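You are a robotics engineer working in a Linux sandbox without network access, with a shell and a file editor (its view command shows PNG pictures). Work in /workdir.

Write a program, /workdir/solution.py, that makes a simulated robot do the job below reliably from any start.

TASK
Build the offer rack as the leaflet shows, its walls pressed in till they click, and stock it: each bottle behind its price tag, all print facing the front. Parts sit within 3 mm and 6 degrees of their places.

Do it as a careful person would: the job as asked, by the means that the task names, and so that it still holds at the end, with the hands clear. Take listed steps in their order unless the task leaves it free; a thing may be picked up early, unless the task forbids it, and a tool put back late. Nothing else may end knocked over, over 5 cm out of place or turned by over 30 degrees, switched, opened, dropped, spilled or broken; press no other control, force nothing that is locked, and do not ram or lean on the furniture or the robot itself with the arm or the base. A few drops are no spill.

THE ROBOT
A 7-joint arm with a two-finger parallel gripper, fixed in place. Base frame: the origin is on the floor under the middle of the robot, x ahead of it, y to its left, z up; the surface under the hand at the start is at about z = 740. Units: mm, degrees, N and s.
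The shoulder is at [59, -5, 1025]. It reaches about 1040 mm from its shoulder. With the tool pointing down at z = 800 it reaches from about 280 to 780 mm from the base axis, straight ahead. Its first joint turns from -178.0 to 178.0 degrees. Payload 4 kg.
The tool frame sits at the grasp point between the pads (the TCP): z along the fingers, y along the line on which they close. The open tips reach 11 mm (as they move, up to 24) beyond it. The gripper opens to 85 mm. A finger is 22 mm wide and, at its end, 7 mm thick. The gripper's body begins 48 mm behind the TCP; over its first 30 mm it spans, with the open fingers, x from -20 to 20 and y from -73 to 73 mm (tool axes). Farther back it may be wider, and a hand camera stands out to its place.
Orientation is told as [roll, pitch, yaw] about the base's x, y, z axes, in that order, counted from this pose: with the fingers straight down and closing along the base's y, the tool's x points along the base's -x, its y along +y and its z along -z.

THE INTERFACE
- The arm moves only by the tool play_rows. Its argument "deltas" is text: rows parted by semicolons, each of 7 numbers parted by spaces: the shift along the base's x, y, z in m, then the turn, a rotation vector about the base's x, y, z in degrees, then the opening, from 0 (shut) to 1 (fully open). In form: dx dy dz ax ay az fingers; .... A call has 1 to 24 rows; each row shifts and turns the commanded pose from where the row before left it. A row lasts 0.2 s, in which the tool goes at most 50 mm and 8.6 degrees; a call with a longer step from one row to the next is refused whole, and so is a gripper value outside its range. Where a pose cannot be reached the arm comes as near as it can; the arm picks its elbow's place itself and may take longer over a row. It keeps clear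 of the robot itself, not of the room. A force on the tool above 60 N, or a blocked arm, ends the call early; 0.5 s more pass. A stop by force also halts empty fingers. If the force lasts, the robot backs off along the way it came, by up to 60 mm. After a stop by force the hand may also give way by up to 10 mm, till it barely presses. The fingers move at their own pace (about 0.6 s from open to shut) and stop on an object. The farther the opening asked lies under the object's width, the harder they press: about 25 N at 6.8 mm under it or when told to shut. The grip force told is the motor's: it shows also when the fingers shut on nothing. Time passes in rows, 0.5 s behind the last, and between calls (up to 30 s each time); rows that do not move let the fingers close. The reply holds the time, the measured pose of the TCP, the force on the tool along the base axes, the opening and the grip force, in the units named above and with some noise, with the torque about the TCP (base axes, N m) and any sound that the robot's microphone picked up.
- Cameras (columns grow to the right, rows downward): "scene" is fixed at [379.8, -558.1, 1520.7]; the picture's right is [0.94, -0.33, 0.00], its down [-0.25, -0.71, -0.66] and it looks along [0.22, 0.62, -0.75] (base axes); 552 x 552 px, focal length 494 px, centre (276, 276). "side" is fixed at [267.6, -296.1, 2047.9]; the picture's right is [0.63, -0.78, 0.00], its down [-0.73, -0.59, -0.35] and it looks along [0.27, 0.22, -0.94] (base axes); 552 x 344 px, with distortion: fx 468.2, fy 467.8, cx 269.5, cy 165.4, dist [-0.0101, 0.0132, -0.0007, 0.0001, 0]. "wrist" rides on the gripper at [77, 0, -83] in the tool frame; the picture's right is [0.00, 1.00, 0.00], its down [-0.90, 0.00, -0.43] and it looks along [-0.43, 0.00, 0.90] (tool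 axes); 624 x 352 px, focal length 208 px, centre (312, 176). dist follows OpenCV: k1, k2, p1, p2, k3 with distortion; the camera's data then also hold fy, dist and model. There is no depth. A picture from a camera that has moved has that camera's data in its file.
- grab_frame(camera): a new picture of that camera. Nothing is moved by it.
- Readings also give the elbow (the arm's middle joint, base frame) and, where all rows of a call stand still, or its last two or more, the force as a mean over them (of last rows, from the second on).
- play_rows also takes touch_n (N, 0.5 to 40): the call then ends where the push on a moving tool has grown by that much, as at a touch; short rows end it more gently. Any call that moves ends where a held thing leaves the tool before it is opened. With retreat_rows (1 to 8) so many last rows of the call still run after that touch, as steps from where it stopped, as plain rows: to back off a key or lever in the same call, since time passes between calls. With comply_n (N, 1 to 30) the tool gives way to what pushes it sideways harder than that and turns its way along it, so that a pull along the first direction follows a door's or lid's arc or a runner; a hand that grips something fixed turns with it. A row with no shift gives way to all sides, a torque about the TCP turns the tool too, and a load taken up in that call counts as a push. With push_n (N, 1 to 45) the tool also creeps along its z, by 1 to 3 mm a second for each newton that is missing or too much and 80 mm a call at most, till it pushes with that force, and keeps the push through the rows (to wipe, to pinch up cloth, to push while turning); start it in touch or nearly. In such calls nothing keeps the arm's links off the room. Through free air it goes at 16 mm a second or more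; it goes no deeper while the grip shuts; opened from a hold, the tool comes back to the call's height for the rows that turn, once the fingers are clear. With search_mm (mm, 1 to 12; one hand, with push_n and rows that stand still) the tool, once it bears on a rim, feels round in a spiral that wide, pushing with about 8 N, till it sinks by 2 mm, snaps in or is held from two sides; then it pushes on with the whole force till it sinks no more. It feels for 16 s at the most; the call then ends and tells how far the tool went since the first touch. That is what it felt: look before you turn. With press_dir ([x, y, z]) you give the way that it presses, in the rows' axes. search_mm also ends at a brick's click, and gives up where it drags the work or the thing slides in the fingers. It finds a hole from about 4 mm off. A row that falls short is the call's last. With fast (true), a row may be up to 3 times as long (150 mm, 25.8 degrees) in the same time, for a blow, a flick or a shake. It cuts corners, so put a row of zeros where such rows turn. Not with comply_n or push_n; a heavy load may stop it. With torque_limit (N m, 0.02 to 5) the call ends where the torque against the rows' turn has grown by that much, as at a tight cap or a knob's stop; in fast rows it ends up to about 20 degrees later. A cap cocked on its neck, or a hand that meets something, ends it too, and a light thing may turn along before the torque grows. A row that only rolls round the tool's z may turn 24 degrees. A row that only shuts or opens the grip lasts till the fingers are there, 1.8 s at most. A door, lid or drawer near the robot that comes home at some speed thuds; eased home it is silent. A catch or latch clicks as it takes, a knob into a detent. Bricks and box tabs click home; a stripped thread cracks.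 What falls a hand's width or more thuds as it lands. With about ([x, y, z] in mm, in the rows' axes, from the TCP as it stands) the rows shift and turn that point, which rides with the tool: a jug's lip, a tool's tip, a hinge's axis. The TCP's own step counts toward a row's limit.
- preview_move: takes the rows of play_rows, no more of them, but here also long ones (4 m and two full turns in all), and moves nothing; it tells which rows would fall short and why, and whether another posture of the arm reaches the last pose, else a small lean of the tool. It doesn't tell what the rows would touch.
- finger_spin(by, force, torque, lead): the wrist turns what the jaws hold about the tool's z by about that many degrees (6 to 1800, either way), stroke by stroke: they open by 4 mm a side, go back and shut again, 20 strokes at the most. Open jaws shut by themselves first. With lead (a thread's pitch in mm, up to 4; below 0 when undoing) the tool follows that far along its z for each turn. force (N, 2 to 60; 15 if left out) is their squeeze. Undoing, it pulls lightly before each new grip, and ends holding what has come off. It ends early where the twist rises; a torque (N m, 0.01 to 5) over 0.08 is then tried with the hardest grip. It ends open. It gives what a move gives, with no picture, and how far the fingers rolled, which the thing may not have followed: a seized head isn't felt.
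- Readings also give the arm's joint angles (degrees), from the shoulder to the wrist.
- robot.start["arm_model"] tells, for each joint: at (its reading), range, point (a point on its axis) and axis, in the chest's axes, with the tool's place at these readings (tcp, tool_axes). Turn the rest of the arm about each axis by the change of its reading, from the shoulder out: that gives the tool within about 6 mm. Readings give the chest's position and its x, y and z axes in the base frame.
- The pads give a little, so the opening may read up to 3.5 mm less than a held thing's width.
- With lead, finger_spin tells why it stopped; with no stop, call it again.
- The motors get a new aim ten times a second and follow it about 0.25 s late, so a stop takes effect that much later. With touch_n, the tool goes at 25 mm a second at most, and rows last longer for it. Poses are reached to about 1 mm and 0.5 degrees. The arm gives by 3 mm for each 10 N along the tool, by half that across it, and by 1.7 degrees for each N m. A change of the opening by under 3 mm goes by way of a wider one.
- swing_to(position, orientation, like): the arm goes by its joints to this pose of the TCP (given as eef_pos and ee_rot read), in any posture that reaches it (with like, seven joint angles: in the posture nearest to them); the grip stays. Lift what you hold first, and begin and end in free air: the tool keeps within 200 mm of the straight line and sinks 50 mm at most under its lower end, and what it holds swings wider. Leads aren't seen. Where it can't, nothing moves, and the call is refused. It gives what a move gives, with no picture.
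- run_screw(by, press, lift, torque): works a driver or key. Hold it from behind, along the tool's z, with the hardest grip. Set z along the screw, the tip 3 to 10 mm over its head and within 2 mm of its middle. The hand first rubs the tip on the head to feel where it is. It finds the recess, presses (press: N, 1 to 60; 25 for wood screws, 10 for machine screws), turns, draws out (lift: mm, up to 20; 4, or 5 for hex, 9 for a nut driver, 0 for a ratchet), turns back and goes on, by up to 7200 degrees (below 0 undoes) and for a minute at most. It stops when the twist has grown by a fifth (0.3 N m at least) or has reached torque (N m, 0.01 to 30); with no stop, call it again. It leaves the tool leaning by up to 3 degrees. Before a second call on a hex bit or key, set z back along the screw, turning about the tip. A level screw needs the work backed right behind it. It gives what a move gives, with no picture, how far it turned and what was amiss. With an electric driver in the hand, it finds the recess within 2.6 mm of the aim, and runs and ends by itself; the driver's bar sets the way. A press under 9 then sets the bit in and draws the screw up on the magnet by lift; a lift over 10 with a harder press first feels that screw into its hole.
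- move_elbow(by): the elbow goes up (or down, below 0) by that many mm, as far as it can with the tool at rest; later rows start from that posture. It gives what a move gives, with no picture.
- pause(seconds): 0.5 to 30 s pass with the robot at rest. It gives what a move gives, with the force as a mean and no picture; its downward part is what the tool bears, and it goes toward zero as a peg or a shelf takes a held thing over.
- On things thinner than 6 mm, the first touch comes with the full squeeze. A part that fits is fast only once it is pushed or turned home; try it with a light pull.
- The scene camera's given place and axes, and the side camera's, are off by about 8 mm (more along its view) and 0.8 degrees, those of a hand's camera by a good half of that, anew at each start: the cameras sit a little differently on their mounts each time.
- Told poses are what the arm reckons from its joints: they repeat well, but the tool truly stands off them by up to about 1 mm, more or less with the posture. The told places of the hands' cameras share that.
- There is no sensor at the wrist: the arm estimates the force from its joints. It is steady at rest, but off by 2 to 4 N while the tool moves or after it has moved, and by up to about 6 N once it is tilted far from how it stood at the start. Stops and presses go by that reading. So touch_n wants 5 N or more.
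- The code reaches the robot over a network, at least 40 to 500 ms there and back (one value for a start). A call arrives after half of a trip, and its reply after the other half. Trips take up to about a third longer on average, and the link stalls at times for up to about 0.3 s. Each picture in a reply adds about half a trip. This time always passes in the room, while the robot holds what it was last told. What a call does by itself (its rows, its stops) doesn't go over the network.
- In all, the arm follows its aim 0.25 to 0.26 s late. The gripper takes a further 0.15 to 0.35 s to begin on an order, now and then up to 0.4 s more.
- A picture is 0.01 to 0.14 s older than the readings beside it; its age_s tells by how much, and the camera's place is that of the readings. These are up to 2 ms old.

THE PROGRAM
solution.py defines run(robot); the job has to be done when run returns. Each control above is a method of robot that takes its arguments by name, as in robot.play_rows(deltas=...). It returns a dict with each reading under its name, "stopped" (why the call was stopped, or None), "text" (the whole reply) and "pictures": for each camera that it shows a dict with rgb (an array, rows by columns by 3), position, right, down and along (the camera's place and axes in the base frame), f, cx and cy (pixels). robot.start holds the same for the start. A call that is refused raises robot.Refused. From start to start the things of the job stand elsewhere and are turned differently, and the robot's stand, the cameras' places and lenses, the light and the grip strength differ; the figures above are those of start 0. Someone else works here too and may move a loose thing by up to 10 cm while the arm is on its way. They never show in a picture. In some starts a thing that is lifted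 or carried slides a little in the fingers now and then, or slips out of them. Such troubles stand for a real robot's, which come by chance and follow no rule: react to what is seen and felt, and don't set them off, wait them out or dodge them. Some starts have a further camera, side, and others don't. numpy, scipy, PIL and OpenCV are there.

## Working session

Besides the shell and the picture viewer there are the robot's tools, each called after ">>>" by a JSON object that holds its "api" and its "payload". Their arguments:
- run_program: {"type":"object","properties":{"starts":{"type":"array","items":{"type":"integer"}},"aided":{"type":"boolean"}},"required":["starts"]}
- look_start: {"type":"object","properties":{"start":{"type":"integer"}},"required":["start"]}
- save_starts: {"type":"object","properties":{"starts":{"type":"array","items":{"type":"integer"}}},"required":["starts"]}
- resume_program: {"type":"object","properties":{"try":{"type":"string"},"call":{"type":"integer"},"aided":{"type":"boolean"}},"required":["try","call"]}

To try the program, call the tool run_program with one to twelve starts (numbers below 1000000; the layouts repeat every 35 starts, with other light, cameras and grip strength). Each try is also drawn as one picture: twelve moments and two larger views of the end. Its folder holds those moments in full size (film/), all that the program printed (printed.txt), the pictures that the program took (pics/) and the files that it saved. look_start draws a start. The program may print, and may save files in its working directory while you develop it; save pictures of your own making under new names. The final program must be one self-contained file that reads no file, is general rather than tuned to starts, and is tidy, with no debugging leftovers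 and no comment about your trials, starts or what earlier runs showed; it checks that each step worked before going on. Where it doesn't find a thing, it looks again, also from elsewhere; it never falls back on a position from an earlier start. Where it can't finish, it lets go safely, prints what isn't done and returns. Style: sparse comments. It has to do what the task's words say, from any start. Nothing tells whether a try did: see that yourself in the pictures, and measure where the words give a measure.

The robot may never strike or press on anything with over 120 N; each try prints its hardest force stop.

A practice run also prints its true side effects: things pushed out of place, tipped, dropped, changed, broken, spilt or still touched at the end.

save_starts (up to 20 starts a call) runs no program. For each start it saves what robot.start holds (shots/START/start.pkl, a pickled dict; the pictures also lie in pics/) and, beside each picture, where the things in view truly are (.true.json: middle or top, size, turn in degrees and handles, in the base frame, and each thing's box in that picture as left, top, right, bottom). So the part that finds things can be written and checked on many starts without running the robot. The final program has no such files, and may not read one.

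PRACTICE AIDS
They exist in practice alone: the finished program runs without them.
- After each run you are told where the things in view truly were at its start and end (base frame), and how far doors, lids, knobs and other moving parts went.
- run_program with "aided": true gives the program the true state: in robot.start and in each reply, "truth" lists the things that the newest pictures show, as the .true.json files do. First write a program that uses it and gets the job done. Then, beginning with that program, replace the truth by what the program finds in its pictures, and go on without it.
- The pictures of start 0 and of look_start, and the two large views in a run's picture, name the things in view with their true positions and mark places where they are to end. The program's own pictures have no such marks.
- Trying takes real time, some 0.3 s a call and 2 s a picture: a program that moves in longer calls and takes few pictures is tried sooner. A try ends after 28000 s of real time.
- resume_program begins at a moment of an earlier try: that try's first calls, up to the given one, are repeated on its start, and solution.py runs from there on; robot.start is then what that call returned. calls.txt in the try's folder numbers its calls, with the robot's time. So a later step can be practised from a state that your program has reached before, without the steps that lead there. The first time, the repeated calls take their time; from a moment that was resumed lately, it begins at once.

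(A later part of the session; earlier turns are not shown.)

```bash
cd /workdir && cat src/d3_world.py
```

```text
# ---------------------------------------------------------------- what stands where

CELL = 6.0
GROUND = np.dstack([*np.mgrid[200:1250:CELL, -650:900:CELL], np.full((175, 259), TABLE)])
STOCK = ((HEADER, 1), (LUTEIN, 2), (IRON, 2), (FENCE, 1), (DIVIDER, 3), (LUTEIN_TAG, 1), (IRON_TAG, 1))
SURE, LIKELY = 0.55, 0.38


def table_top(views):
    """The table, and which cells of the ground it covers."""
    wood = np.zeros(GROUND.shape[:2])
    for view in views:
        row, column, clear = view.index(*view.project(GROUND))
        wood += clear * view.odds[WOOD, row, column]
    wood = cv2.morphologyEx(np.uint8(wood > 0.8), cv2.MORPH_OPEN, np.ones((3, 3)))
    _, pieces, stats, _ = cv2.connectedComponentsWithStats(wood)
    outline = cv2.convexHull(cv2.findNonZero(np.uint8(pieces == 1 + stats[1:, cv2.CC_STAT_AREA].argmax())))
    outline = cv2.approxPolyDP(outline, 1, True)
    table = Thing(Table(GROUND[outline[:, 0, 1], outline[:, 0, 0]]), HERE)
    return table, cv2.fillConvexPoly(np.zeros_like(wood), outline, 1) > 0


def sightings(shape, backdrops, table, limit):
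    """Points over the table where several views show the shape's colour and nothing known has it."""
    heights = np.array([5, 17, 30, 45, 62, 82, 104.0])
    points = GROUND[table] + heights[:, None, None] * UP
    votes, seen = np.zeros((2, *points.shape[:2]))
    for backdrop in backdrops:
        view = backdrop.view
        known = cv2.dilate(np.uint8(backdrop.paint == shape.colour), np.ones((3, 3)))
        colour = view.odds[shape.colour] * (1 - cv2.resize(known, view.size, interpolation=cv2.INTER_NEAREST))
        pixels, depth = view.project(points)
        row, column, clear = view.index(pixels, depth)
        clear &= (backdrop.depth[row // 2, column // 2] > depth - 3) & (known[row // 2, column // 2] == 0)
        votes += clear * cv2.dilate(colour, np.ones((5, 5)))[row, column]
        seen += clear
    votes /= seen + 1.5
    best, level = np.zeros((2, *table.shape))
    best[table], level[table] = votes.max(0), heights[votes.argmax(0)]
    own, wide = (cv2.GaussianBlur(best, (0, 0), shape.radius / CELL * share) for share in (0.25, 1.0))
    best = (best > 0.42) * (1 + best + own - wide)
    while best.any() and limit:
        cell = np.unravel_index(best.argmax(), best.shape)
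        yield GROUND[cell] + level[cell] * UP
        best[np.linalg.norm(GROUND - GROUND[cell], axis=2) < 0.55 * shape.radius + 12] = 0
        limit -= 1


def scatter(shape, point, rest=None, number=500):
    """Random poses that put a patch of the shape's colour at the point, or over it if it is to rest so."""
    points, _, paints = shape.patches
    if rest:
        R = rot(2, RANDOM.uniform(0, 360, number)) @ rest.R
    else:
        R = Rotation.from_quat(RANDOM.normal(size=(number, 4))).as_matrix()
    p = point - np.einsum("nij,nj->ni", R, RANDOM.choice(points[paints == shape.colour], number))
    if rest:
        p[:, 2] = rest.p[2]
    return Pose(p, R)


def clutter(backdrops, known, table):
    """The height to which each cell is taken by something unknown."""
    known = cKDTree(known)
    maps = []
    for backdrop in backdrops:
        odds = backdrop.view.odds[:, ::2, ::2]
        free = odds[WOOD] + odds[FLOOR] + (backdrop.paint > WOOD) * np.take_along_axis(odds, backdrop.paint[None], 0)[0]
        rim = cv2.morphologyEx(np.uint8(backdrop.paint + 1), cv2.MORPH_GRADIENT, np.ones((3, 3))) > 0
        maps.append((cv2.erode(free, np.ones((2, 2))), rim))
    height = np.zeros(table.shape)
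    for z in range(4, 290, 12):
        cells = cv2.dilate(np.uint8(height >= z - 24), np.ones((3, 3))).astype(bool) & table if z > 24 else table
        points = GROUND[cells] + z * UP
        taken, seen = np.zeros((2, len(points)))
        for backdrop, (free, rim) in zip(backdrops, maps):
            pixels, depth = backdrop.view.project(points)
            row, column, clear = backdrop.view.index(pixels, depth)
            at = row // 2, column // 2
            clear &= (backdrop.depth[at] > depth + 2) & ~rim[at]
            taken += clear * (1 - free[at])
            seen += clear
        taken = taken > 0.62 * seen + 0.6
        taken[taken] = known.query(points[taken], distance_upper_bound=11)[0] > 11
        height[cells] = np.where(taken, z + 8, height[cells])
    return height


class World:
    def __init__(self):
        self.things, self.plinth = [], None
        self.tint = self.mount = self.table = self.top = None
        self.clutter = np.zeros((1, 3))
        self.room = np.zeros(GROUND.shape[:2])

    @property
    def seated(self):
        return [thing for thing in self.things if thing.place]

    def part_at(self, place):
        return next((thing for thing in self.seated if np.linalg.norm(thing.place.p - place.p) < 8), None)

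    def others(self, *skip):
        return [thing for thing in self.things if thing not in skip]

    def scene(self, *skip):
        return [self.table, *self.others(*skip)]

    def backdrops(self, views, *skip):
        return [Backdrop(view, self.scene(*skip)) for view in views]

    def obstacles(self, *skip):
        return np.vstack([self.clutter] + [thing.skin for thing in self.others(*skip)])

    def bare_table(self, margin):
        """Points of the table that lie this far from its edge and from anything unknown."""
        return GROUND[::2, ::2][self.room[::2, ::2] > margin][:, :2]

    def move_rack(self, pose):
        motion = pose @ self.plinth.pose.inverse()
        for thing in (self.plinth, *self.seated):
            thing.pose = motion @ thing.pose

    def view(self, picture, tool, gap):
        view = View(picture, tool, gap, self.tint, self.mount)
        self.tint = view.tint
        return view

    # ------------------------------------------------------------ finding

    def supports(self, point):
        """The levels on which something seen at this point may rest."""
        levels = [TABLE]
        for thing in self.things:
            if thing is self.plinth and box_distance_each(thing.pose.local(point[None]))[0] < 15:
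                levels += [TABLE + PLINTH_TOP]
            elif isinstance(thing.shape, Bottle) and thing.upright and np.hypot(*(thing.pose.p - point)[:2]) < 70:
                levels += [thing.pose.p[2] + Bottle.height]
        return levels

    def find(self, shape, views, guesses=(), levels=None):
        """The likeliest further thing of this shape in the views, or None."""
        backdrops = self.backdrops(views)
        points = list(sightings(shape, backdrops, self.top, 20))
        starts = [scatter(shape, point, rest.raised(level))
                  for point in points for rest, level in product(shape.rests(), levels or self.supports(point))]
        sure, thing = self.best_fit(shape, backdrops, [*guesses, *starts], LEVEL)
        if sure < SURE and not levels:
            starts = [scatter(shape, point, None, 3000) for point in points] + ([thing.pose] if thing else [])
            sure_askew, askew = self.best_fit(shape, backdrops, starts, FREE)
            if sure_askew > sure + 0.05:
                sure, thing = sure_askew, askew
        self.note(shape, sure, thing)
        return thing if sure > LIKELY else None

    def note(self, *a):
        pass

    def best_fit(self, shape, backdrops, starts, freedom):
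        freedom = freedom * np.repeat([max(shape.radius / 60, 0.6), 1], 3)
        middle, views = shape.height / 2 * UP, [backdrop.view for backdrop in backdrops]
        rough = [search(shape.patches, backdrops, start, freedom, (7, 4), middle) for start in starts]
        rough.sort(key=lambda option: -option[0])
        fits, tried = [(0, None)], []
        for score, pose in rough:
            steps = [pose.step_to(other) for other in tried]
            fresh = all(np.linalg.norm(step[:3]) > 8 or np.linalg.norm(step[3:]) > 20 for step in steps)
            if fresh and score > 0.2 * rough[0][0] and len(tried) < 14:
                tried.append(pose)
                spreads = (6, 4, 3, 2, 1.2) if freedom.all() else (3, 1.5)
                thing = Thing(shape, search(shape.patches, backdrops, pose, freedom, spreads, middle)[1])
                refine(views, [thing], self.scene(), 4 * freedom)
                if self.could_be(thing):
                    fits.append((quality(backdrops, thing), thing))
        return max(fits, key=lambda fit: fit[0])

    def could_be(self, thing):
        """It rests on something and reaches into nothing."""
        skin = thing.skin
        gaps = [other.shape.distance(other.pose.local(skin)).min() for other in self.things if other is not self.plinth]
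        gaps += [thing.pose.apply(thing.shape.corners)[:, 2].min() - TABLE]
        if self.plinth in self.things:
            gap = PLINTH.distance(self.plinth.pose.local(skin)).min()
            gaps += [gap if gap > 0 else min(gap + FOOT, 0)]
        return -6 < min(gaps) < 7 and self.table.shape.distance(np.r_[thing.middle[:2], TABLE - 10]) < -6

    def find_plinth(self, views):
        """Its outline gives the place, and its pockets tell the front."""
        plinth = self.find(PLINTH, views, levels=[TABLE])
        if plinth is None:
            return None
        ways = [Thing(PLINTH, plinth.pose @ flat(0, 0, turn, 0)) for turn in (0, 90, 180, 270)]
        for way in ways:
            refine(views, [way], self.scene(), 4 * LEVEL)
        backdrops = self.backdrops(views)
        return max(ways, key=lambda way: pocket_contrast(backdrops, way))

    def find_rack(self, views, seated):
        """A rack that has its header is found by that."""
        if not seated:
            plinth = self.find_plinth(views)
            return [plinth] if plinth else []
        header = self.find(HEADER, views, [seated[0].pose], [TABLE + SEAT])
        if header is None or not header.upright:
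            return []
        pose = header.pose @ seated[0].place.inverse()
        motion = pose @ self.plinth.pose.inverse()
        rack = [self.plinth, *seated]
        for thing in rack:
            thing.pose = motion @ thing.pose
        refine(views, rack, self.scene(), 4 * LEVEL)
        return [self.plinth] + [thing for thing in seated if thing.shape.clicks or self.still_there(views, thing, rack)]

    def still_there(self, views, thing, around):
        backdrops = [Backdrop(view, [other for other in around if other is not thing]) for view in views]
        area, right, _ = sum(backdrop.tally(thing) for backdrop in backdrops)
        return right > 0.3 * (area - 300)

    def find_all(self, views):
        """Find everything anew; returns the shapes of which one is missing."""
        before, seated, self.things = self.things, self.seated, []
        self.table, self.top = table_top(views)
        leaflets = [thing.pose for thing in before if thing.shape is LEAFLET]
        self.things += filter(None, [self.find(LEAFLET, views, leaflets, [TABLE])])
        rack = self.find_rack(views, seated)
        if not rack:
            self.things = before
            return [PLINTH]
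        self.plinth = rack[0]
        self.things += rack
        if self.mount is None:
            self.calibrate(views)
        self.things += filter(None, [self.find(LEAFLET, views, leaflets, [TABLE])])
        missing = []
        for shape, number in STOCK:
            guesses = [thing.pose for thing in before if thing.shape is shape and thing not in rack]
            for _ in range(number - sum(thing.shape is shape for thing in rack)):
                thing = self.find(shape, views, guesses)
                if thing:
                    self.things.append(thing)
                else:
                    missing.append(shape)
        for thing in self.others(*rack):
            refine(views, [thing], self.scene(thing), 3 * thing.freedom)
            if isinstance(thing.shape, Bottle):
                read_label(self.backdrops(views, thing), thing)
        height = clutter(self.backdrops(views), np.vstack([thing.skin for thing in self.things]), self.top)
        self.clutter = np.vstack([GROUND[0, :1], *(GROUND[height > z] + (z + 4) * UP for z in range(4, 290, 12))])
        self.room = CELL * cv2.distanceTransform(np.uint8(self.top & (height == 0)), cv2.DIST_L2, 5)
        return missing

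    def calibrate(self, views):
        """Solve for the camera's seat on its mount together with the plinth's pose."""
        mount, plinth = np.zeros(6), self.plinth
        if self.mount:
            mount = HERE.step_to(self.mount)
        for reach in (9, 7, 5, 4, 3, 2, 2):
            rows = []
            for view in views:
                outline = Outline(Backdrop(view, self.scene(plinth)), plinth)
                if len(outline.points):
                    by_camera = -outline.leverage(view.camera.p) @ np.kron(np.eye(2), view.camera.R)
                    rows.append(np.c_[by_camera, outline.leverage(plinth.middle), np.transpose(outline.match(reach))])
            rows = np.vstack(rows)
            spread = np.r_[3, 3, 6, 0.5, 0.5, 0.5, 10 * LEVEL]
            step = solve(rows[:, :12], rows[:, 12], rows[:, 13], spread, reach / 4, np.r_[mount, np.zeros(6)])
            mount += step[:6]
            self.mount = HERE.stepped(mount)
            self.move_rack(about(plinth.middle, step[6:]) @ plinth.pose)
            for view in views:
                view.remount(self.mount)
```

```bash
cd /workdir && cat src/c_kin.py src/e_plan.py
```

```text
# ---------------------------------------------------------------- arm and hand model

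SHOULDER = np.array([60.0, 0.0, 1024.7])
UPPER_ARM, FOREARM, HAND = 420.8, 314.4, 309.5
JOINT_LIMITS = np.array([175, 126, 175, 145, 175, 117, 175.0])
JOINT_COMFORT = np.array([20, 20, 20, 8, 20, 14, 20.0])
SWIVELS = np.array([0, 12, -12, 25, -25, 38, -38, 52, -52, 66, -66.0])


def forward(q):
    """Tool pose and elbow place at the joint angles q."""
    upper = rot(2, q[0]) @ rot(1, q[1])
    fore = upper @ rot(2, -q[2]) @ rot(1, q[3])
    tool = fore @ rot(2, -q[4]) @ rot(1, q[5]) @ rot(2, 180 - q[6])
    elbow = SHOULDER + UPPER_ARM * upper[:, 2]
    return Pose(elbow + FOREARM * fore[:, 2] + HAND * tool[:, 2], tool), elbow


@lru_cache(maxsize=256)
def postures(pose):
    """Joint angles for each elbow swivel and wrist side, and how awkward they are (inf: out of range)."""
    reach = pose.p - HAND * pose.R[:, 2] - SHOULDER
    span = np.linalg.norm(reach)
    if not 200 < span < UPPER_ARM + FOREARM - 4:
        return np.zeros((2 * len(SWIVELS), 7)), np.full(2 * len(SWIVELS), np.inf)
    line = reach / span
    side = unit(np.cross(UP, line))
    along = (span ** 2 + UPPER_ARM ** 2 - FOREARM ** 2) / (2 * span)
    a = np.radians(SWIVELS)[:, None]
    elbow = along * line + np.sqrt(UPPER_ARM ** 2 - along ** 2) * (np.cos(a) * np.cross(line, side) + np.sin(a) * side)

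    def aim(v):
        return np.degrees([np.arctan2(v[:, 1], v[:, 0]), np.arccos(np.clip(unit(v)[:, 2], -1, 1))])

    q1, q2 = aim(elbow)
    frame = rot(2, q1) @ rot(1, q2)
    q3, q4 = aim(np.einsum("nij,ni->nj", frame, reach - elbow))
    frame = frame @ rot(2, q3) @ rot(1, q4)
    q5, q6 = aim(pose.R[:, 2] @ frame)
    frame = frame @ rot(2, q5) @ rot(1, q6)
    q7, _ = aim(pose.R[:, 0] @ frame)
    q = np.r_[np.c_[q1, q2, -q3, q4, -q5, q6, wrap(180 - q7)], np.c_[q1, q2, -q3, q4, wrap(180 - q5), -q6, wrap(-q7)]]
    room, bend = JOINT_LIMITS - abs(q), abs(q[:, 5])
    cost = (np.tile(SWIVELS, 2) / 45) ** 2 + 4 * (np.maximum(0, 1 - room / JOINT_COMFORT) ** 2).sum(1)
    cost += 4 * np.maximum(0, 1 - bend / 30) ** 2 + 4 * np.maximum(0, 1 - q[:, 3] / 35) ** 2
    cost += (q[:, 4] / 120) ** 4 + 1.5 * (q[:, 5] < 0)
    return q, np.where((room.min(1) > 3) & (bend > 8), cost, np.inf)


def posture(*poses):
    """One elbow place that serves all the poses: (awkwardness, joint angles for each)."""
    qs, costs = map(np.array, zip(*map(postures, poses)))
    cost = costs.max(0)
    cost[abs(np.diff(qs, axis=0)).max((0, 2), initial=0) > 60] = np.inf
    best = cost.argmin()
    return cost[best], qs[:, best]


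def tip_reach(gap):
    return 24 - 57.15 * (1 - np.sqrt(1 - ((gap / 2 - 5) / 57.15) ** 2))


def hand_boxes(gap):
    """Boxes (low corner, high corner) in the tool frame; y stands for both sides."""
    tip, g = tip_reach(gap), gap / 2
    return np.array([
        [(-11, g, tip - 38), (11, g + 13, tip)],
        [(-15, g, tip - 52), (15, g + 30, tip - 38)],
        [(-20, 6, -58), (20, min(g + 43, 74), tip - 50)],
        [(-20, 0, -95), (20, 74, -58)],
        [(-20, 0, -105), (20, 43, -48)],
        [(-38, 0, -270), (38, 38, -103)],
        [(-59, 0, -123), (-30, 20, -84)],
        [(35, 0, -128), (102, 17, -83)],
        [(30, 0, -170), (82, 47, -143)],
        [(-48, 0, -355), (48, 48, -262)],
    ])


def box_distance(boxes, points):
    outside = np.maximum(np.maximum(boxes[:, :1] - points, points - boxes[:, 1:]), 0)
    return np.sqrt((outside ** 2).sum(2).min(initial=1e6))


def hand_clearance(tool, gap, points, first=0):
    """Least distance from the hand to the points; far ones count as 60 mm."""
    p = tool.local(points)
    p[:, 1] = abs(p[:, 1])
    near = (p[:, 1] < 135) & (abs(p[:, 0] - 20) < 145) & (p[:, 2] < 85)
    return min(60.0, box_distance(hand_boxes(gap)[first:], p[near]))


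def hand_bottom(tool, gap, first=0):
    boxes, up = hand_boxes(gap)[first:], tool.R[2]
    lowest = np.minimum(boxes[:, 0] * up, boxes[:, 1] * up)
    lowest[:, 1] = -boxes[:, 1, 1] * abs(up[1])
    return tool.p[2] + lowest.sum(1).min()


# ---------------------------------------------------------------- planning

HOVER = 42.0
JOINT_SWEEP = np.array([1, 1, 0.7, 0.7, 0.4, 0.4, 0.2])
DRAWN_IN = (13, 0, 88, 0, 79)


def strain(tool, gap, obstacles, lift=HOVER):
    """How hard it is for the hand to come down to this pose (inf: it cannot)."""
    cost, _ = posture(tool, tool.raised(lift))
    if not np.isfinite(cost) or hand_bottom(tool, gap) < TABLE + 5 or hand_bottom(tool, gap, 3) < TABLE + 25:
        return np.inf
    fingers, body = hand_clearance(tool, gap, obstacles), hand_clearance(tool, gap, obstacles, first=2)
    if fingers < 1 or body < 4:
        return np.inf
    return cost + 4 * max(0, 1 - fingers / 9) ** 2 + 12 * max(0, 1 - body / 24) ** 2


def nearby(points, pose, radius=420):
    return points[np.hypot(*(points[:, :2] - pose.p[:2]).T) < radius]


@dataclass(frozen=True, eq=False)
class Pick:
    cost: float
    hold: Pose = None
    entry: Pose = None
    closing: Pose = None
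    gap: float = 0.0


@dataclass(frozen=True, eq=False)
class Move:
    cost: float
    pick: Pick = None
    goal: Pose = None
    final: bool = True


def tipped(pivot, angle):
    R = rot(0, angle)
    return Pose(pivot - R @ pivot, R)


def plan_pick(part, hold, obstacles):
    """A plate out of upright reach is met with a leaning hand and tipped into line with it."""
    shape, tool = part.shape, part.pose @ hold
    best = Pick(strain(tool, shape.open_gap, obstacles), hold, tool, tool, shape.open_gap)
    if best.cost < 4 or isinstance(shape, Bottle):
        return best
    toward = np.sign(part.pose.local(SHOULDER)[1])
    pinch = (shape.height - shape.bite / 2) * UP
    for lean in (10, 18, 26, 34, 42, -10, -18):
        cost = 2.5 + (lean / 17) ** 2
        if cost >= best.cost:
            continue
        angle = -toward * lean
        entry = part.pose @ tipped(pinch, angle) @ hold
        gap = shape.thick + 15 + shape.bite * np.tan(np.radians(abs(lean)))
        cost += strain(entry, gap, obstacles)
        edge = np.array([0, -np.sign(angle) * shape.foot[1] / 2, 0])
        for pivot, extra in ((edge, 0), (pinch, 2)):
            if cost + extra < best.cost:
                leaning = part.pose @ tipped(pivot, angle)
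                closing = leaning @ hold
                room = cKDTree(obstacles).query(leaning.apply(shape.skin))[0].min()
                if room > 9 and np.isfinite(strain(closing, gap, obstacles)):
                    best = Pick(cost + extra, hold, entry, closing, gap)
    return best


def best_move(shape, part, goals, at_start, at_goal):
    """The cheapest direct move; with no part or no goals, only the other end counts."""
    best = Move(np.inf)
    for hold, cost in holds(shape):
        if cost >= best.cost:
            break
        goal = None
        if goals:
            strains = [strain(goal @ hold, shape.release_gap, at_goal, shape.lift) for goal in goals]
            cost, goal = cost + min(strains), goals[np.argmin(strains)]
        if cost < best.cost:
            pick = plan_pick(part, hold, at_start) if part else Pick(0, hold)
            if cost + pick.cost < best.cost:
                best = Move(cost + pick.cost, pick, goal)
    return best


def free_spots(world, part, reach):
    """Bare places on the table with this much room round them, easiest to reach first."""
    spots = world.bare_table(reach + 6)
    others = world.obstacles(part)
    spots = spots[cKDTree(others[:, :2]).query(spots)[0] > reach + 12]
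    radial = np.hypot(*spots.T)
    return spots[np.argsort(abs(radial - 560) + 0.25 * np.hypot(*(spots - part.pose.p[:2]).T))]


def rest_for(world, part, hold, then=None):
    """Where a part in this hold can be stood on the table, to be taken by the hold `then`."""
    shape, obstacles = part.shape, world.obstacles(part)
    best, tried = (np.inf, None), []
    for spot in free_spots(world, part, shape.radius):
        if any(np.hypot(*(spot - other)) < 45 for other in tried):
            continue
        tried.append(spot)
        near = nearby(obstacles, flat(*spot, 0))
        for yaw in range(0, 360, 20):
            rest = flat(*spot, yaw)
            cost = strain(rest @ hold, shape.open_gap, near)
            if then is not None and cost < best[0]:
                cost += strain(rest @ then, shape.open_gap, near)
            best = min(best, (cost, rest), key=lambda option: option[0])
        if best[0] < 0.4 * len(tried) or len(tried) > 25:
            break
    return best


def seats(shape, plinth, place):
    seat = plinth @ place
    return [seat, seat @ HALF_TURN] if shape.period == 180 else [seat]


def plan_move(world, part, place):
    """Straight to the place, or first to a rest on the table for a better hold."""
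    shape, obstacles = part.shape, world.obstacles(part)
    goals = seats(shape, world.plinth.pose, place)
    at_start, at_goal = nearby(obstacles, part.pose), nearby(obstacles, goals[0])
    direct = best_move(shape, part, goals, at_start, at_goal)
    if direct.cost < 6:
        return direct
    put = best_move(shape, None, goals, None, at_goal)
    take = best_move(shape, part, None, at_start, None)
    cost = put.cost + take.cost + 5
    if cost < direct.cost:
        rest_cost, rest = rest_for(world, part, take.pick.hold, put.pick.hold)
        if cost + rest_cost < direct.cost:
            return Move(cost + rest_cost, take.pick, rest, False)
    return direct


def placing_costs(world, plinth):
    """How hard each step is with the plinth at this pose."""
    around = nearby(world.obstacles(world.plinth, *world.seated), plinth)
    rack = plinth.apply(PLINTH.skin)
    for shape, place in STEPS:
        if not world.part_at(place):
            yield best_move(shape, None, seats(shape, plinth, place), None, np.vstack([around, rack])).cost
        rack = np.vstack([rack, (plinth @ place).apply(shape.skin)])


def plinth_holds(world):
    """Holds with one fingertip in the middle pocket and one in a side pocket, or on a wall."""
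    if not world.seated:
        for x, flip, tilt in product((-29.5, 29.5), (90, 270), (0, 10, -10)):
            R = rot(0, tilt) @ rot(2, flip) @ TOOL_DOWN
            tip = np.array([x, 7.5, PLINTH_TOP - 6.5 + 11 * abs(R[1, 2])])
            yield Pose(tip - tip_reach(46) * R[:, 2], R), 51.5, 46, (tilt / 10) ** 2
    for wall in world.seated:
        if wall.shape in (FENCE, DIVIDER):
            for hold, cost in holds(wall.shape)[:30]:
                yield wall.place @ hold, wall.shape.open_gap, wall.shape.thick, cost


def plan_shift(world):
    """(hold, gap, width, pose) to slide the plinth to if some place is beyond reach, else None."""
    here = world.plinth.pose
    if max(placing_costs(world, here), default=0) < 11:
        return None
    obstacles = world.obstacles(world.plinth, *world.seated)
    tree, table = cKDTree(obstacles[:, :2]), cKDTree(world.bare_table(4))
    room = min(14.0, tree.query(here.apply(PLINTH.skin)[:, :2])[0].min() - 1)
    inward = bearing(SHOULDER - here.p)
    grips = list(plinth_holds(world))
    for reach in (44, 75, 110):
        best = (np.inf, None)
        for heading, turn in product((0, 35, -35, 65, -65), (0, 22, -22)):
            step = np.r_[rot(2, inward + heading) @ (reach, 0, 0), 0, 0, turn]
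            way = np.vstack([here.stepped(step * t).apply(PLINTH.skin)[:, :2] for t in (0.3, 0.6, 1)])
            there = here.stepped(step)
            outline = there.apply(PLINTH.skin)
            fresh = box_distance_each(here.local(outline)) > 15
            if tree.query(way)[0].min() < room or table.query(outline[fresh, :2])[0].max(initial=0) > 18:
                continue
            grip_cost, grip = min(
                ((cost + strain(here @ hold, gap, obstacles) + strain(there @ hold, gap, obstacles),
                  (hold, gap, width)) for hold, gap, width, cost in grips),
                key=lambda option: option[0], default=(np.inf, None))
            total = grip_cost + abs(turn) / 8
            for cost in placing_costs(world, there):
                total += cost if cost < 11 else np.inf
                if total >= best[0]:
                    break
            if total < best[0]:
                best = (total, grip + (there,))
        if best[1]:
            return best[1]
    return None


def box_distance_each(points):
    return np.hypot(*np.maximum(abs(points[:, :2]) - np.divide(PLINTH.size, 2), 0).T)


class Route:
    """Finds a clear way for the hand and what it holds."""

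    def __init__(self, obstacles, gap, load=None):
        self.obstacles, self.gap = obstacles, gap
        self.tree = cKDTree(obstacles)
        self.load = np.zeros((0, 3)) if load is None else load[::3]

    def bottom(self, tool):
        return tool.apply(self.load)[:, 2].min(initial=hand_bottom(tool, self.gap))

    def clearance(self, tool):
        load = self.tree.query(tool.apply(self.load), distance_upper_bound=60)[0].min(initial=60)
        return min(load, hand_clearance(tool, self.gap, self.obstacles), self.bottom(tool) - TABLE)

    def clear(self, tools, margin):
        """The margin holds throughout, save where an end of the way is itself tighter."""
        run = np.cumsum([0] + [np.linalg.norm(a.p - b.p) for a, b in zip(tools, tools[1:])])
        need = np.minimum(0.6 * self.clearance(tools[0]) + 0.15 * np.maximum(run - 40, 0), margin)
        need = np.minimum(0.6 * self.clearance(tools[-1]) + 0.15 * np.maximum(run[-1] - run - 40, 0), need)
        coarse_first = sorted(range(len(tools)), key=lambda k: -(k & -k))
        return all(self.clearance(tools[k]) >= need[k] for k in coarse_first)

    def line_clear(self, a, b, margin=12):
        step = a.step_to(b)
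        samples = int(np.linalg.norm(step[:3]) / 12 + np.linalg.norm(step[3:]) / 5) + 2
        return self.clear([a.stepped(step * t) for t in np.linspace(0, 1, samples)], margin)

    def exits(self, tool):
        """Ways from this pose into open air, shortest first; each is a list of poses."""
        frame = 38 * rot(2, bearing(tool.p - SHOULDER))
        tight, limit = min(14.0, 0.85 * self.clearance(tool)), posture(tool)[0] + 7
        lean = np.cross(tool.R[:, 2], -UP)
        order = count()
        queue, seen = [(0.0, next(order), (0, 0, 0, 0), [])], set()
        while queue and len(seen) < 900:
            cost, _, cell, way = heappop(queue)
            if cell in seen:
                continue
            pose = tool.stepped(np.r_[frame @ cell[:3], 8 * cell[3] * unit(lean)])
            if way and (posture(way[-1], pose)[0] > limit or self.clearance(pose) < tight):
                seen.add(cell)
                continue
            if way and not self.line_clear(way[-1], pose):
                continue
            seen.add(cell)
            way = way + [pose]
            if self.bottom(pose) > TABLE + 108 and self.clearance(pose) > 16:
                yield way
            for step in product((-1, 0, 1), (-1, 0, 1), (0, 1), range(1 + (8 * cell[3] + 5 < tool.lean))):
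                length = np.hypot(*step[:2]) + 0.35 * step[2] + 1.5 * step[3]
                heappush(queue, (cost + length, next(order), tuple(np.add(cell, step)), way))

    def shortened(self, way):
        far = next((k for k in range(len(way) - 1, 1, -1) if self.line_clear(way[0], way[k])), 1)
        return way[:1] + (self.shortened(way[far:]) if len(way) > 1 else [])

    def swing_clear(self, qa, qb):
        tools = [forward(q)[0] for q in np.linspace(qa, qb, int(abs(qb - qa) @ JOINT_SWEEP / 2.5) + 3)]
        return min(map(self.bottom, tools)) > TABLE + 100 and self.clear(tools, 32)

    def find(self, start, q_start, goal, q_goal):
        """(poses to rise by, joint angles to swing through, poses to come down by), as low as is safe."""
        outs, ins = self.exits(start), self.exits(goal)
        out, into = next(outs, None), next(ins, None)
        for height in (0, 140, 175, 210, 245, 280):
            while out and self.bottom(out[-1]) < TABLE + height:
                out = next(outs, None)
            while into and self.bottom(into[-1]) < TABLE + height:
                into = next(ins, None)
            if not out or not into:
                break
            path = [nearest_posture(out[-1], q_start), nearest_posture(into[-1], q_goal)]
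            if self.swing_clear(*path):
                return self.shortened(out), path, self.shortened(into)[::-1]
        ends = [self.draw_in(start, q_start), self.draw_in(goal, q_goal)]
        if None in ends or not self.swing_clear(ends[0][2], ends[1][2]):
            return None
        return ends[0][0], [*ends[0][1:], *ends[1][:0:-1]], ends[1][0][::-1]

    def draw_in(self, tool, like):
        """A way out and on to a posture high up near the robot."""
        for way in islice(self.exits(tool), 150):
            q = nearest_posture(way[-1], like)
            hub = np.r_[q[0], DRAWN_IN, q[6]]
            if self.swing_clear(q, hub):
                return self.shortened(way), q, hub
        return None


def nearest_posture(tool, like):
    q, cost = postures(tool)
    return q[np.argmin(abs(q - like).sum(1) + np.where(np.isfinite(cost), cost, 1e4))]
```

```bash
cd /workdir && cat src/f_arm.py src/g_job.py
```

```text
# ---------------------------------------------------------------- arm control

class Mishap(Exception):
    """A step did not go as planned; it may be tried again."""


class Arm:
    def __init__(self, robot):
        self.robot, self.reply = robot, robot.start
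        self.aim, self.gap = self.pose, 85.0
        self.part = self.hold = None
        self.snapped = False

    @property
    def pose(self):
        turn = Rotation.from_euler("xyz", self.reply["ee_rot"], degrees=True).as_matrix()
        return Pose(np.array(self.reply["eef_pos"], float), turn @ TOOL_DOWN)

    @property
    def joints(self):
        return np.array(self.reply["joint angles"], float)

    @property
    def opening(self):
        return float(self.reply["finger_gap"])

    def holding(self, width):
        return max(1.2, width - 6) < self.opening < width + 3

    def note(self, reply):
        self.reply = reply
        self.snapped |= any(word in str(reply.get("heard", "")) for word in ("snap", "click"))
        if reply["stopped"]:
            self.aim = self.pose
        if self.part and not self.holding(self.part.shape.width):
            name, self.part = self.part.shape.name, None
            raise Mishap(f"the {name} slipped out of the fingers")

    def rows(self, steps, **options):
        text = ";".join(" ".join(f"{v:.6f}" for v in (*step[:3] / 1000, *step[3:], self.gap / 85)) for step in steps)
        self.note(self.robot.play_rows(deltas=text, **options))
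        return self.reply["stopped"]

    def still(self, rows=1, **options):
        return self.rows([np.zeros(6)] * rows, **options)

    def grip(self, gap):
        self.gap = gap
        self.still()

    def slide(self, goal, pace=36, **options):
        """Straight to the goal; returns why the arm stopped early, if it did."""
        step = self.aim.step_to(goal)
        left = int(max(np.linalg.norm(step[:3]) / pace, np.linalg.norm(step[3:]) / 8)) + 1
        step = step / left
        while left:
            rows = min(left, 24)
            left -= rows
            self.aim = self.aim.stepped(step * rows)
            if self.rows([step] * rows, **options):
                return self.reply["stopped"]
        return None

    def near(self, goal, distance=2.0, angle=1.2):
        off = self.pose.step_to(goal)
        return np.linalg.norm(off[:3]) < distance and np.linalg.norm(off[3:]) < angle

    def go(self, goal, pace=36):
        """Straight to the goal through free air."""
        for _ in range(3):
            stopped = self.slide(goal, pace)
            if self.near(goal):
                return
            self.aim = self.pose
            if stopped and np.linalg.norm(self.reply["force"]) > 15:
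                break
        if not self.near(goal, 6, 4):
            raise Mishap("the arm fell short of its pose")

    def lower(self, goal, force=8):
        """Slowly to the goal; returns the height that was left when something was felt."""
        self.slide(goal, 4, touch_n=force)
        return self.pose.p[2] - goal.p[2]

    def press(self, force, **options):
        self.still(5, push_n=force, press_dir=[0, 0, -1], **options)
        self.aim = self.pose

    def rise(self, by):
        self.slide(self.aim.raised(by), 14)
        self.aim = self.aim if self.near(self.aim) else self.pose

    def jump(self, goal, like):
        turn = Rotation.from_matrix(goal.R @ TOOL_DOWN).as_euler("xyz", degrees=True)
        reply = self.robot.swing_to(position=goal.p.tolist(), orientation=turn.tolist(), like=like.tolist())
        self.aim = goal
        self.note(reply)

    def swing(self, qa, qb, goal=None, depth=0):
        """By the joints from qa to qb, in shorter hops where the robot refuses a long one."""
        goal = goal or forward(qb)[0]
        try:
            self.jump(goal, qb)
        except self.robot.Refused:
            if depth == 3:
                self.go(goal)
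            else:
                self.swing(qa, (qa + qb) / 2, None, depth + 1)
                self.swing((qa + qb) / 2, qb, goal, depth + 1)

    def route(self, obstacles):
        load = self.hold.local(self.part.shape.skin) if self.part else None
        return Route(obstacles, min(85.0, self.opening), load)

    def travel(self, goal, obstacles, then=None):
        """To any pose by a clear way, in a posture that also suits the pose `then`."""
        cost, qs = posture(goal, then or goal)
        if not np.isfinite(cost):
            cost, qs = posture(goal)
        if not np.isfinite(cost):
            raise Mishap("a pose is out of reach")
        route = self.route(obstacles)
        step = self.aim.step_to(goal)
        if (abs(qs[0] - self.joints).max() < 32 and np.linalg.norm(step[:2]) < 170
                and route.line_clear(self.aim, goal)):
            return self.go(goal)
        way = route.find(self.aim, self.joints, goal, qs[0])
        if way is None:
            raise Mishap("no clear way was found")
        out, path, into = way
        for pose in out[1:]:
            self.go(pose)
        for k in range(1, len(path)):
            self.swing(path[k - 1], path[k], into[0] if k == len(path) - 1 else None)
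        for pose in into:
            if not self.near(pose):
                self.go(pose)

# ---------------------------------------------------------------- the job

# Survey poses: distance and bearing from the base, height, turn about the tool, outward tilt.
SURVEY = ((450, 48, 1060, -28, 0), (450, 17, 1060, -28, 0), (450, -14, 1060, -28, 0),
          (690, -6, 1070, 180, 12), (690, 18, 1070, 180, 12), (690, 42, 1070, 180, 12))
WIDER_SURVEY = ((600, 60, 1060, -90, 0), (600, 32, 1060, -90, 0), (600, 4, 1060, -90, 0),
                (520, -28, 1060, -90, 0), (400, 0, 1040, 180, -8), (400, 38, 1040, 180, -8))


def survey_pose(distance, heading, height, turn, tilt):
    return Pose(rot(2, heading) @ (distance, 0, height), rot(2, heading) @ rot(1, -tilt) @ rot(2, turn) @ TOOL_DOWN)


class Job:
    def __init__(self, robot):
        self.robot, self.arm, self.world = robot, Arm(robot), World()

    def look(self):
        arm = self.arm
        picture = self.robot.grab_frame(camera="wrist")["pictures"]["wrist"]
        return self.world.view(picture, arm.pose, arm.opening, arm.part, arm.hold)

    def travel(self, goal, then=None):
        self.arm.travel(goal, self.world.obstacles(self.arm.part), then)

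    def open_hand(self, gap):
        if abs(self.arm.gap - gap) >= 3:
            self.arm.grip(gap)

    def views_from(self, poses):
        views = []
        for pose in poses:
            try:
                self.travel(pose)
            except Mishap:
                continue
            views.append(self.look())
        return views

    # ------------------------------------------------------------ looking

    def survey(self):
        """Find everything from high up, and from further places if something is missing."""
        self.open_hand(85)
        views = self.views_from(survey_pose(*place) for place in SURVEY)
        if not self.world.find_all(views):
            views += self.views_from(survey_pose(*place) for place in WIDER_SURVEY)
            self.world.find_all(views)
        if self.world.plinth is None:
            raise Mishap("the plinth was not found")
        return views

    def calibrate(self, views):
        """The plinth seen with the hand turned four ways tells how the camera sits on its mount."""
        plinth = self.world.plinth.pose
        frame = flat(*plinth.p[:2], bearing(plinth.p))
        route = self.arm.route(self.world.obstacles())
        poses = []
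        for turn, x, y in ((180, -40, -50), (90, 0, -10), (-90, -80, 20), (-25, -30, 60)):
            for height, tilt in product((170, 215, 260), (8, 25, -10)):
                pose = frame @ Pose(np.array([x - tilt, y, height]), rot(1, -tilt) @ rot(2, turn) @ TOOL_DOWN)
                if posture(pose)[0] < 4 and route.clearance(pose) > 30:
                    poses.append(pose)
                    break
        self.world.calibrate(views + self.views_from(poses))

    def vantage(self, tool, back, side):
        """A free pose drawn back from this one and to its side, or None."""
        route = self.arm.route(self.world.obstacles(self.arm.part))
        inward = unit((SHOULDER - tool.p) * (1, 1, 0))
        for further, share, pull in product((0, 35, 75), (1, 0.6), (0, 30, -30, 60)):
            pose = (tool @ Pose(np.array([0, side * share, -back - further]), np.eye(3))).shifted(pull * inward)
            if posture(pose, tool)[0] < posture(tool)[0] + 3 and route.clearance(pose) > 18:
                return pose
        return None

    def examine(self, thing, tool):
        """Look at a thing from both sides of the pose in which it is to be taken."""
        back, side = (62, 105) if isinstance(thing.shape, Bottle) else (85, 70)
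        poses = [pose for pose in (self.vantage(tool, back, side), self.vantage(tool, back, -side)) if pose]
        poses.sort(key=lambda pose: np.linalg.norm(pose.p - self.arm.aim.p))
        return self.views_from(poses)

    def confirm(self, views, *things):
        """Measure these things afresh, and make sure that nothing else in sight has been moved."""
        missing = self.world.update(views, things)
        if missing:
            raise Mishap("not where it was: " + ", ".join(thing.shape.name for thing in missing))

    # ------------------------------------------------------------ handling

    def plan(self, parts, place):
        move, part = min(((plan_move(self.world, part, place), part) for part in parts),
                         key=lambda option: option[0].cost)
        if move.pick is None:
            raise Mishap(f"the {part.shape.name} cannot be reached")
        return move, part

    def take(self, parts, place):
        """Pick up the handiest of these parts; returns the move that it was picked up for."""
        arm = self.arm
        move, part = self.plan(parts, place)
        self.open_hand(max(move.pick.gap, 60))
        views = self.examine(part, move.pick.entry)
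        self.confirm(views, part)
        move, _ = self.plan([part], place)
        pick, planned = move.pick, part.pose
        self.open_hand(pick.gap)
        self.travel(pick.entry.raised(HOVER), pick.closing)
        self.confirm(views + [self.look()], part)
        drift = part.pose @ planned.inverse()
        if np.linalg.norm(part.pose.p - planned.p) > 5 or abs(drift.yaw) > 8:
            raise Mishap(f"the {part.shape.name} has shifted")
        entry, closing = drift @ pick.entry, drift @ pick.closing
        if not arm.near(entry.raised(HOVER), 1.2):
            arm.go(entry.raised(HOVER))
        if arm.lower(entry, 10) > 4:
            arm.rise(HOVER)
            raise Mishap(f"the fingers met something above the {part.shape.name}")
        if not arm.near(closing):
            arm.slide(closing, 6)
        self.close_on(part, part.pose.inverse() @ entry if pick.entry is pick.closing else pick.hold)
        return move

    def close_on(self, part, hold):
        arm, gap = self.arm, self.arm.gap
        arm.grip(part.shape.width + 7)
        arm.grip(0)
        if not arm.holding(part.shape.width):
            arm.grip(gap)
            arm.rise(HOVER)
            raise Mishap(f"the fingers missed the {part.shape.name}")
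        arm.part, arm.hold, part.place = part, hold, None
        arm.rise(HOVER)

    def let_go(self, pose, gap):
        arm = self.arm
        part, arm.part = arm.part, None
        part.pose = pose
        arm.grip(gap)
        arm.rise(HOVER)

    def check_hold(self, view):
        """Measure how the part sits in the fingers now."""
        arm = self.arm
        hold = self.world.hold_seen(view, arm.part, arm.hold)
        if hold is None:
            raise Mishap(f"the {arm.part.shape.name} is not seen in the fingers")
        arm.hold = hold

    def stand(self, rest):
        """Stand the held part on the table."""
        arm = self.arm
        self.travel((rest @ arm.hold).raised(HOVER), rest @ arm.hold)
        view = self.look()
        self.check_hold(view)
        self.confirm([view])
        goal = rest @ arm.hold
        arm.go(goal.raised(14))
        arm.lower(goal.raised(-4), 6)
        self.let_go(rest, arm.part.shape.open_gap)

    def put(self, place, flipped):
        """Bring the held part to its place in the rack and let go of it there."""
        arm, world = self.arm, self.world
        part, shape = arm.part, arm.part.shape
        place_as_held = place @ HALF_TURN if flipped else place
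        bottle = isinstance(shape, Bottle)

        def goal():
            return world.plinth.pose @ place_as_held @ arm.hold

        front = -world.plinth.pose.R[:, 1]
        for away in (22, 14, 7, 0):
            wait = goal().raised(shape.lift).shifted(away * front * (shape.lift > HOVER))
            if posture(goal(), wait)[0] < posture(goal())[0] + 6:
                break
        self.travel(wait, goal())
        view = self.look()
        self.check_hold(view)
        self.confirm([view], world.plinth)
        if not np.isfinite(strain(goal(), shape.release_gap, nearby(world.obstacles(part), goal()))):
            raise Mishap(f"the {shape.name} is badly held for its place")
        arm.go(goal().raised(shape.lift))
        if bottle:
            self.set_down(goal())
        else:
            self.insert(goal())
        part.place = place_as_held
        self.let_go(world.plinth.pose @ place_as_held, shape.release_gap)

    def set_down(self, goal):
        if self.arm.lower(goal.raised(-5), 6) > 10:
            self.arm.rise(60)
            raise Mishap("the bottle met something on its way down")

    def insert(self, goal):
        """Feel the foot into its pocket, and press a wall till it clicks."""
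        arm, shape = self.arm, self.arm.part.shape
        arm.snapped = False
        if arm.lower(goal.raised(FOOT + 4), 7) > 3:
            arm.rise(45)
            raise Mishap(f"the {shape.name} met something on its way down")
        for _ in range(2):
            if arm.lower(goal.raised(-3), 7) < 3 + FOOT / 2:
                break
            arm.press(14, search_mm=4)
            if arm.pose.p[2] - goal.p[2] < FOOT / 2:
                break
        for force in (14, 20, 26) if shape.clicks else (8,):
            if not arm.snapped:
                arm.press(force)
        depth = arm.pose.p[2] - goal.p[2]
        if not arm.snapped and (shape.clicks or depth > 3):
            arm.rise(45)
            raise Mishap(f"the {shape.name} did not go home")

    def shift_plinth(self):
        """Slide the plinth nearer if some place on it is beyond the arm."""
        arm, world = self.arm, self.world
        shift = plan_shift(world)
        if shift is None:
            return
        hold, gap, width, there = shift
        self.open_hand(gap)
        self.travel((world.plinth.pose @ hold).raised(75), world.plinth.pose @ hold)
        self.confirm([self.look()], world.plinth)
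        grip = world.plinth.pose @ hold
        arm.go(grip.raised(30))
        if arm.lower(grip) < 3:
            arm.grip(0)
            if arm.holding(width):
                arm.slide(there @ hold, 5)
                world.move_rack(there)
            arm.grip(gap)
        arm.rise(75)
        self.confirm([self.look()], world.plinth)

    # ------------------------------------------------------------ the steps

    def install(self, shape, place):
        world = self.world
        parts = [thing for thing in world.things if thing.shape is shape and thing.place is None]
        if not parts:
            raise Mishap(f"no {shape.name} was found")
        move = self.take(parts, place)
        if not move.final:
            self.stand(move.goal)
            return
        part = self.arm.part
        self.put(place, abs(wrap(move.goal.yaw - (world.plinth.pose @ place).yaw)) > 90)
        self.confirm(self.examine(part, self.arm.aim.raised(-HOVER)), world.plinth)

    def recover(self):
        arm = self.arm
        if arm.part:
            _, rest = rest_for(self.world, arm.part, arm.hold)
            self.stand(rest)
        self.survey()

    def run(self):
        self.calibrate(self.survey())
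        self.shift_plinth()
        for shape, place in STEPS:
            for _ in range(5):
                try:
                    self.install(shape, place)
                except Mishap as mishap:
                    print(mishap)
                    self.recover()
                if self.world.part_at(place):
                    break
            else:
                return
```

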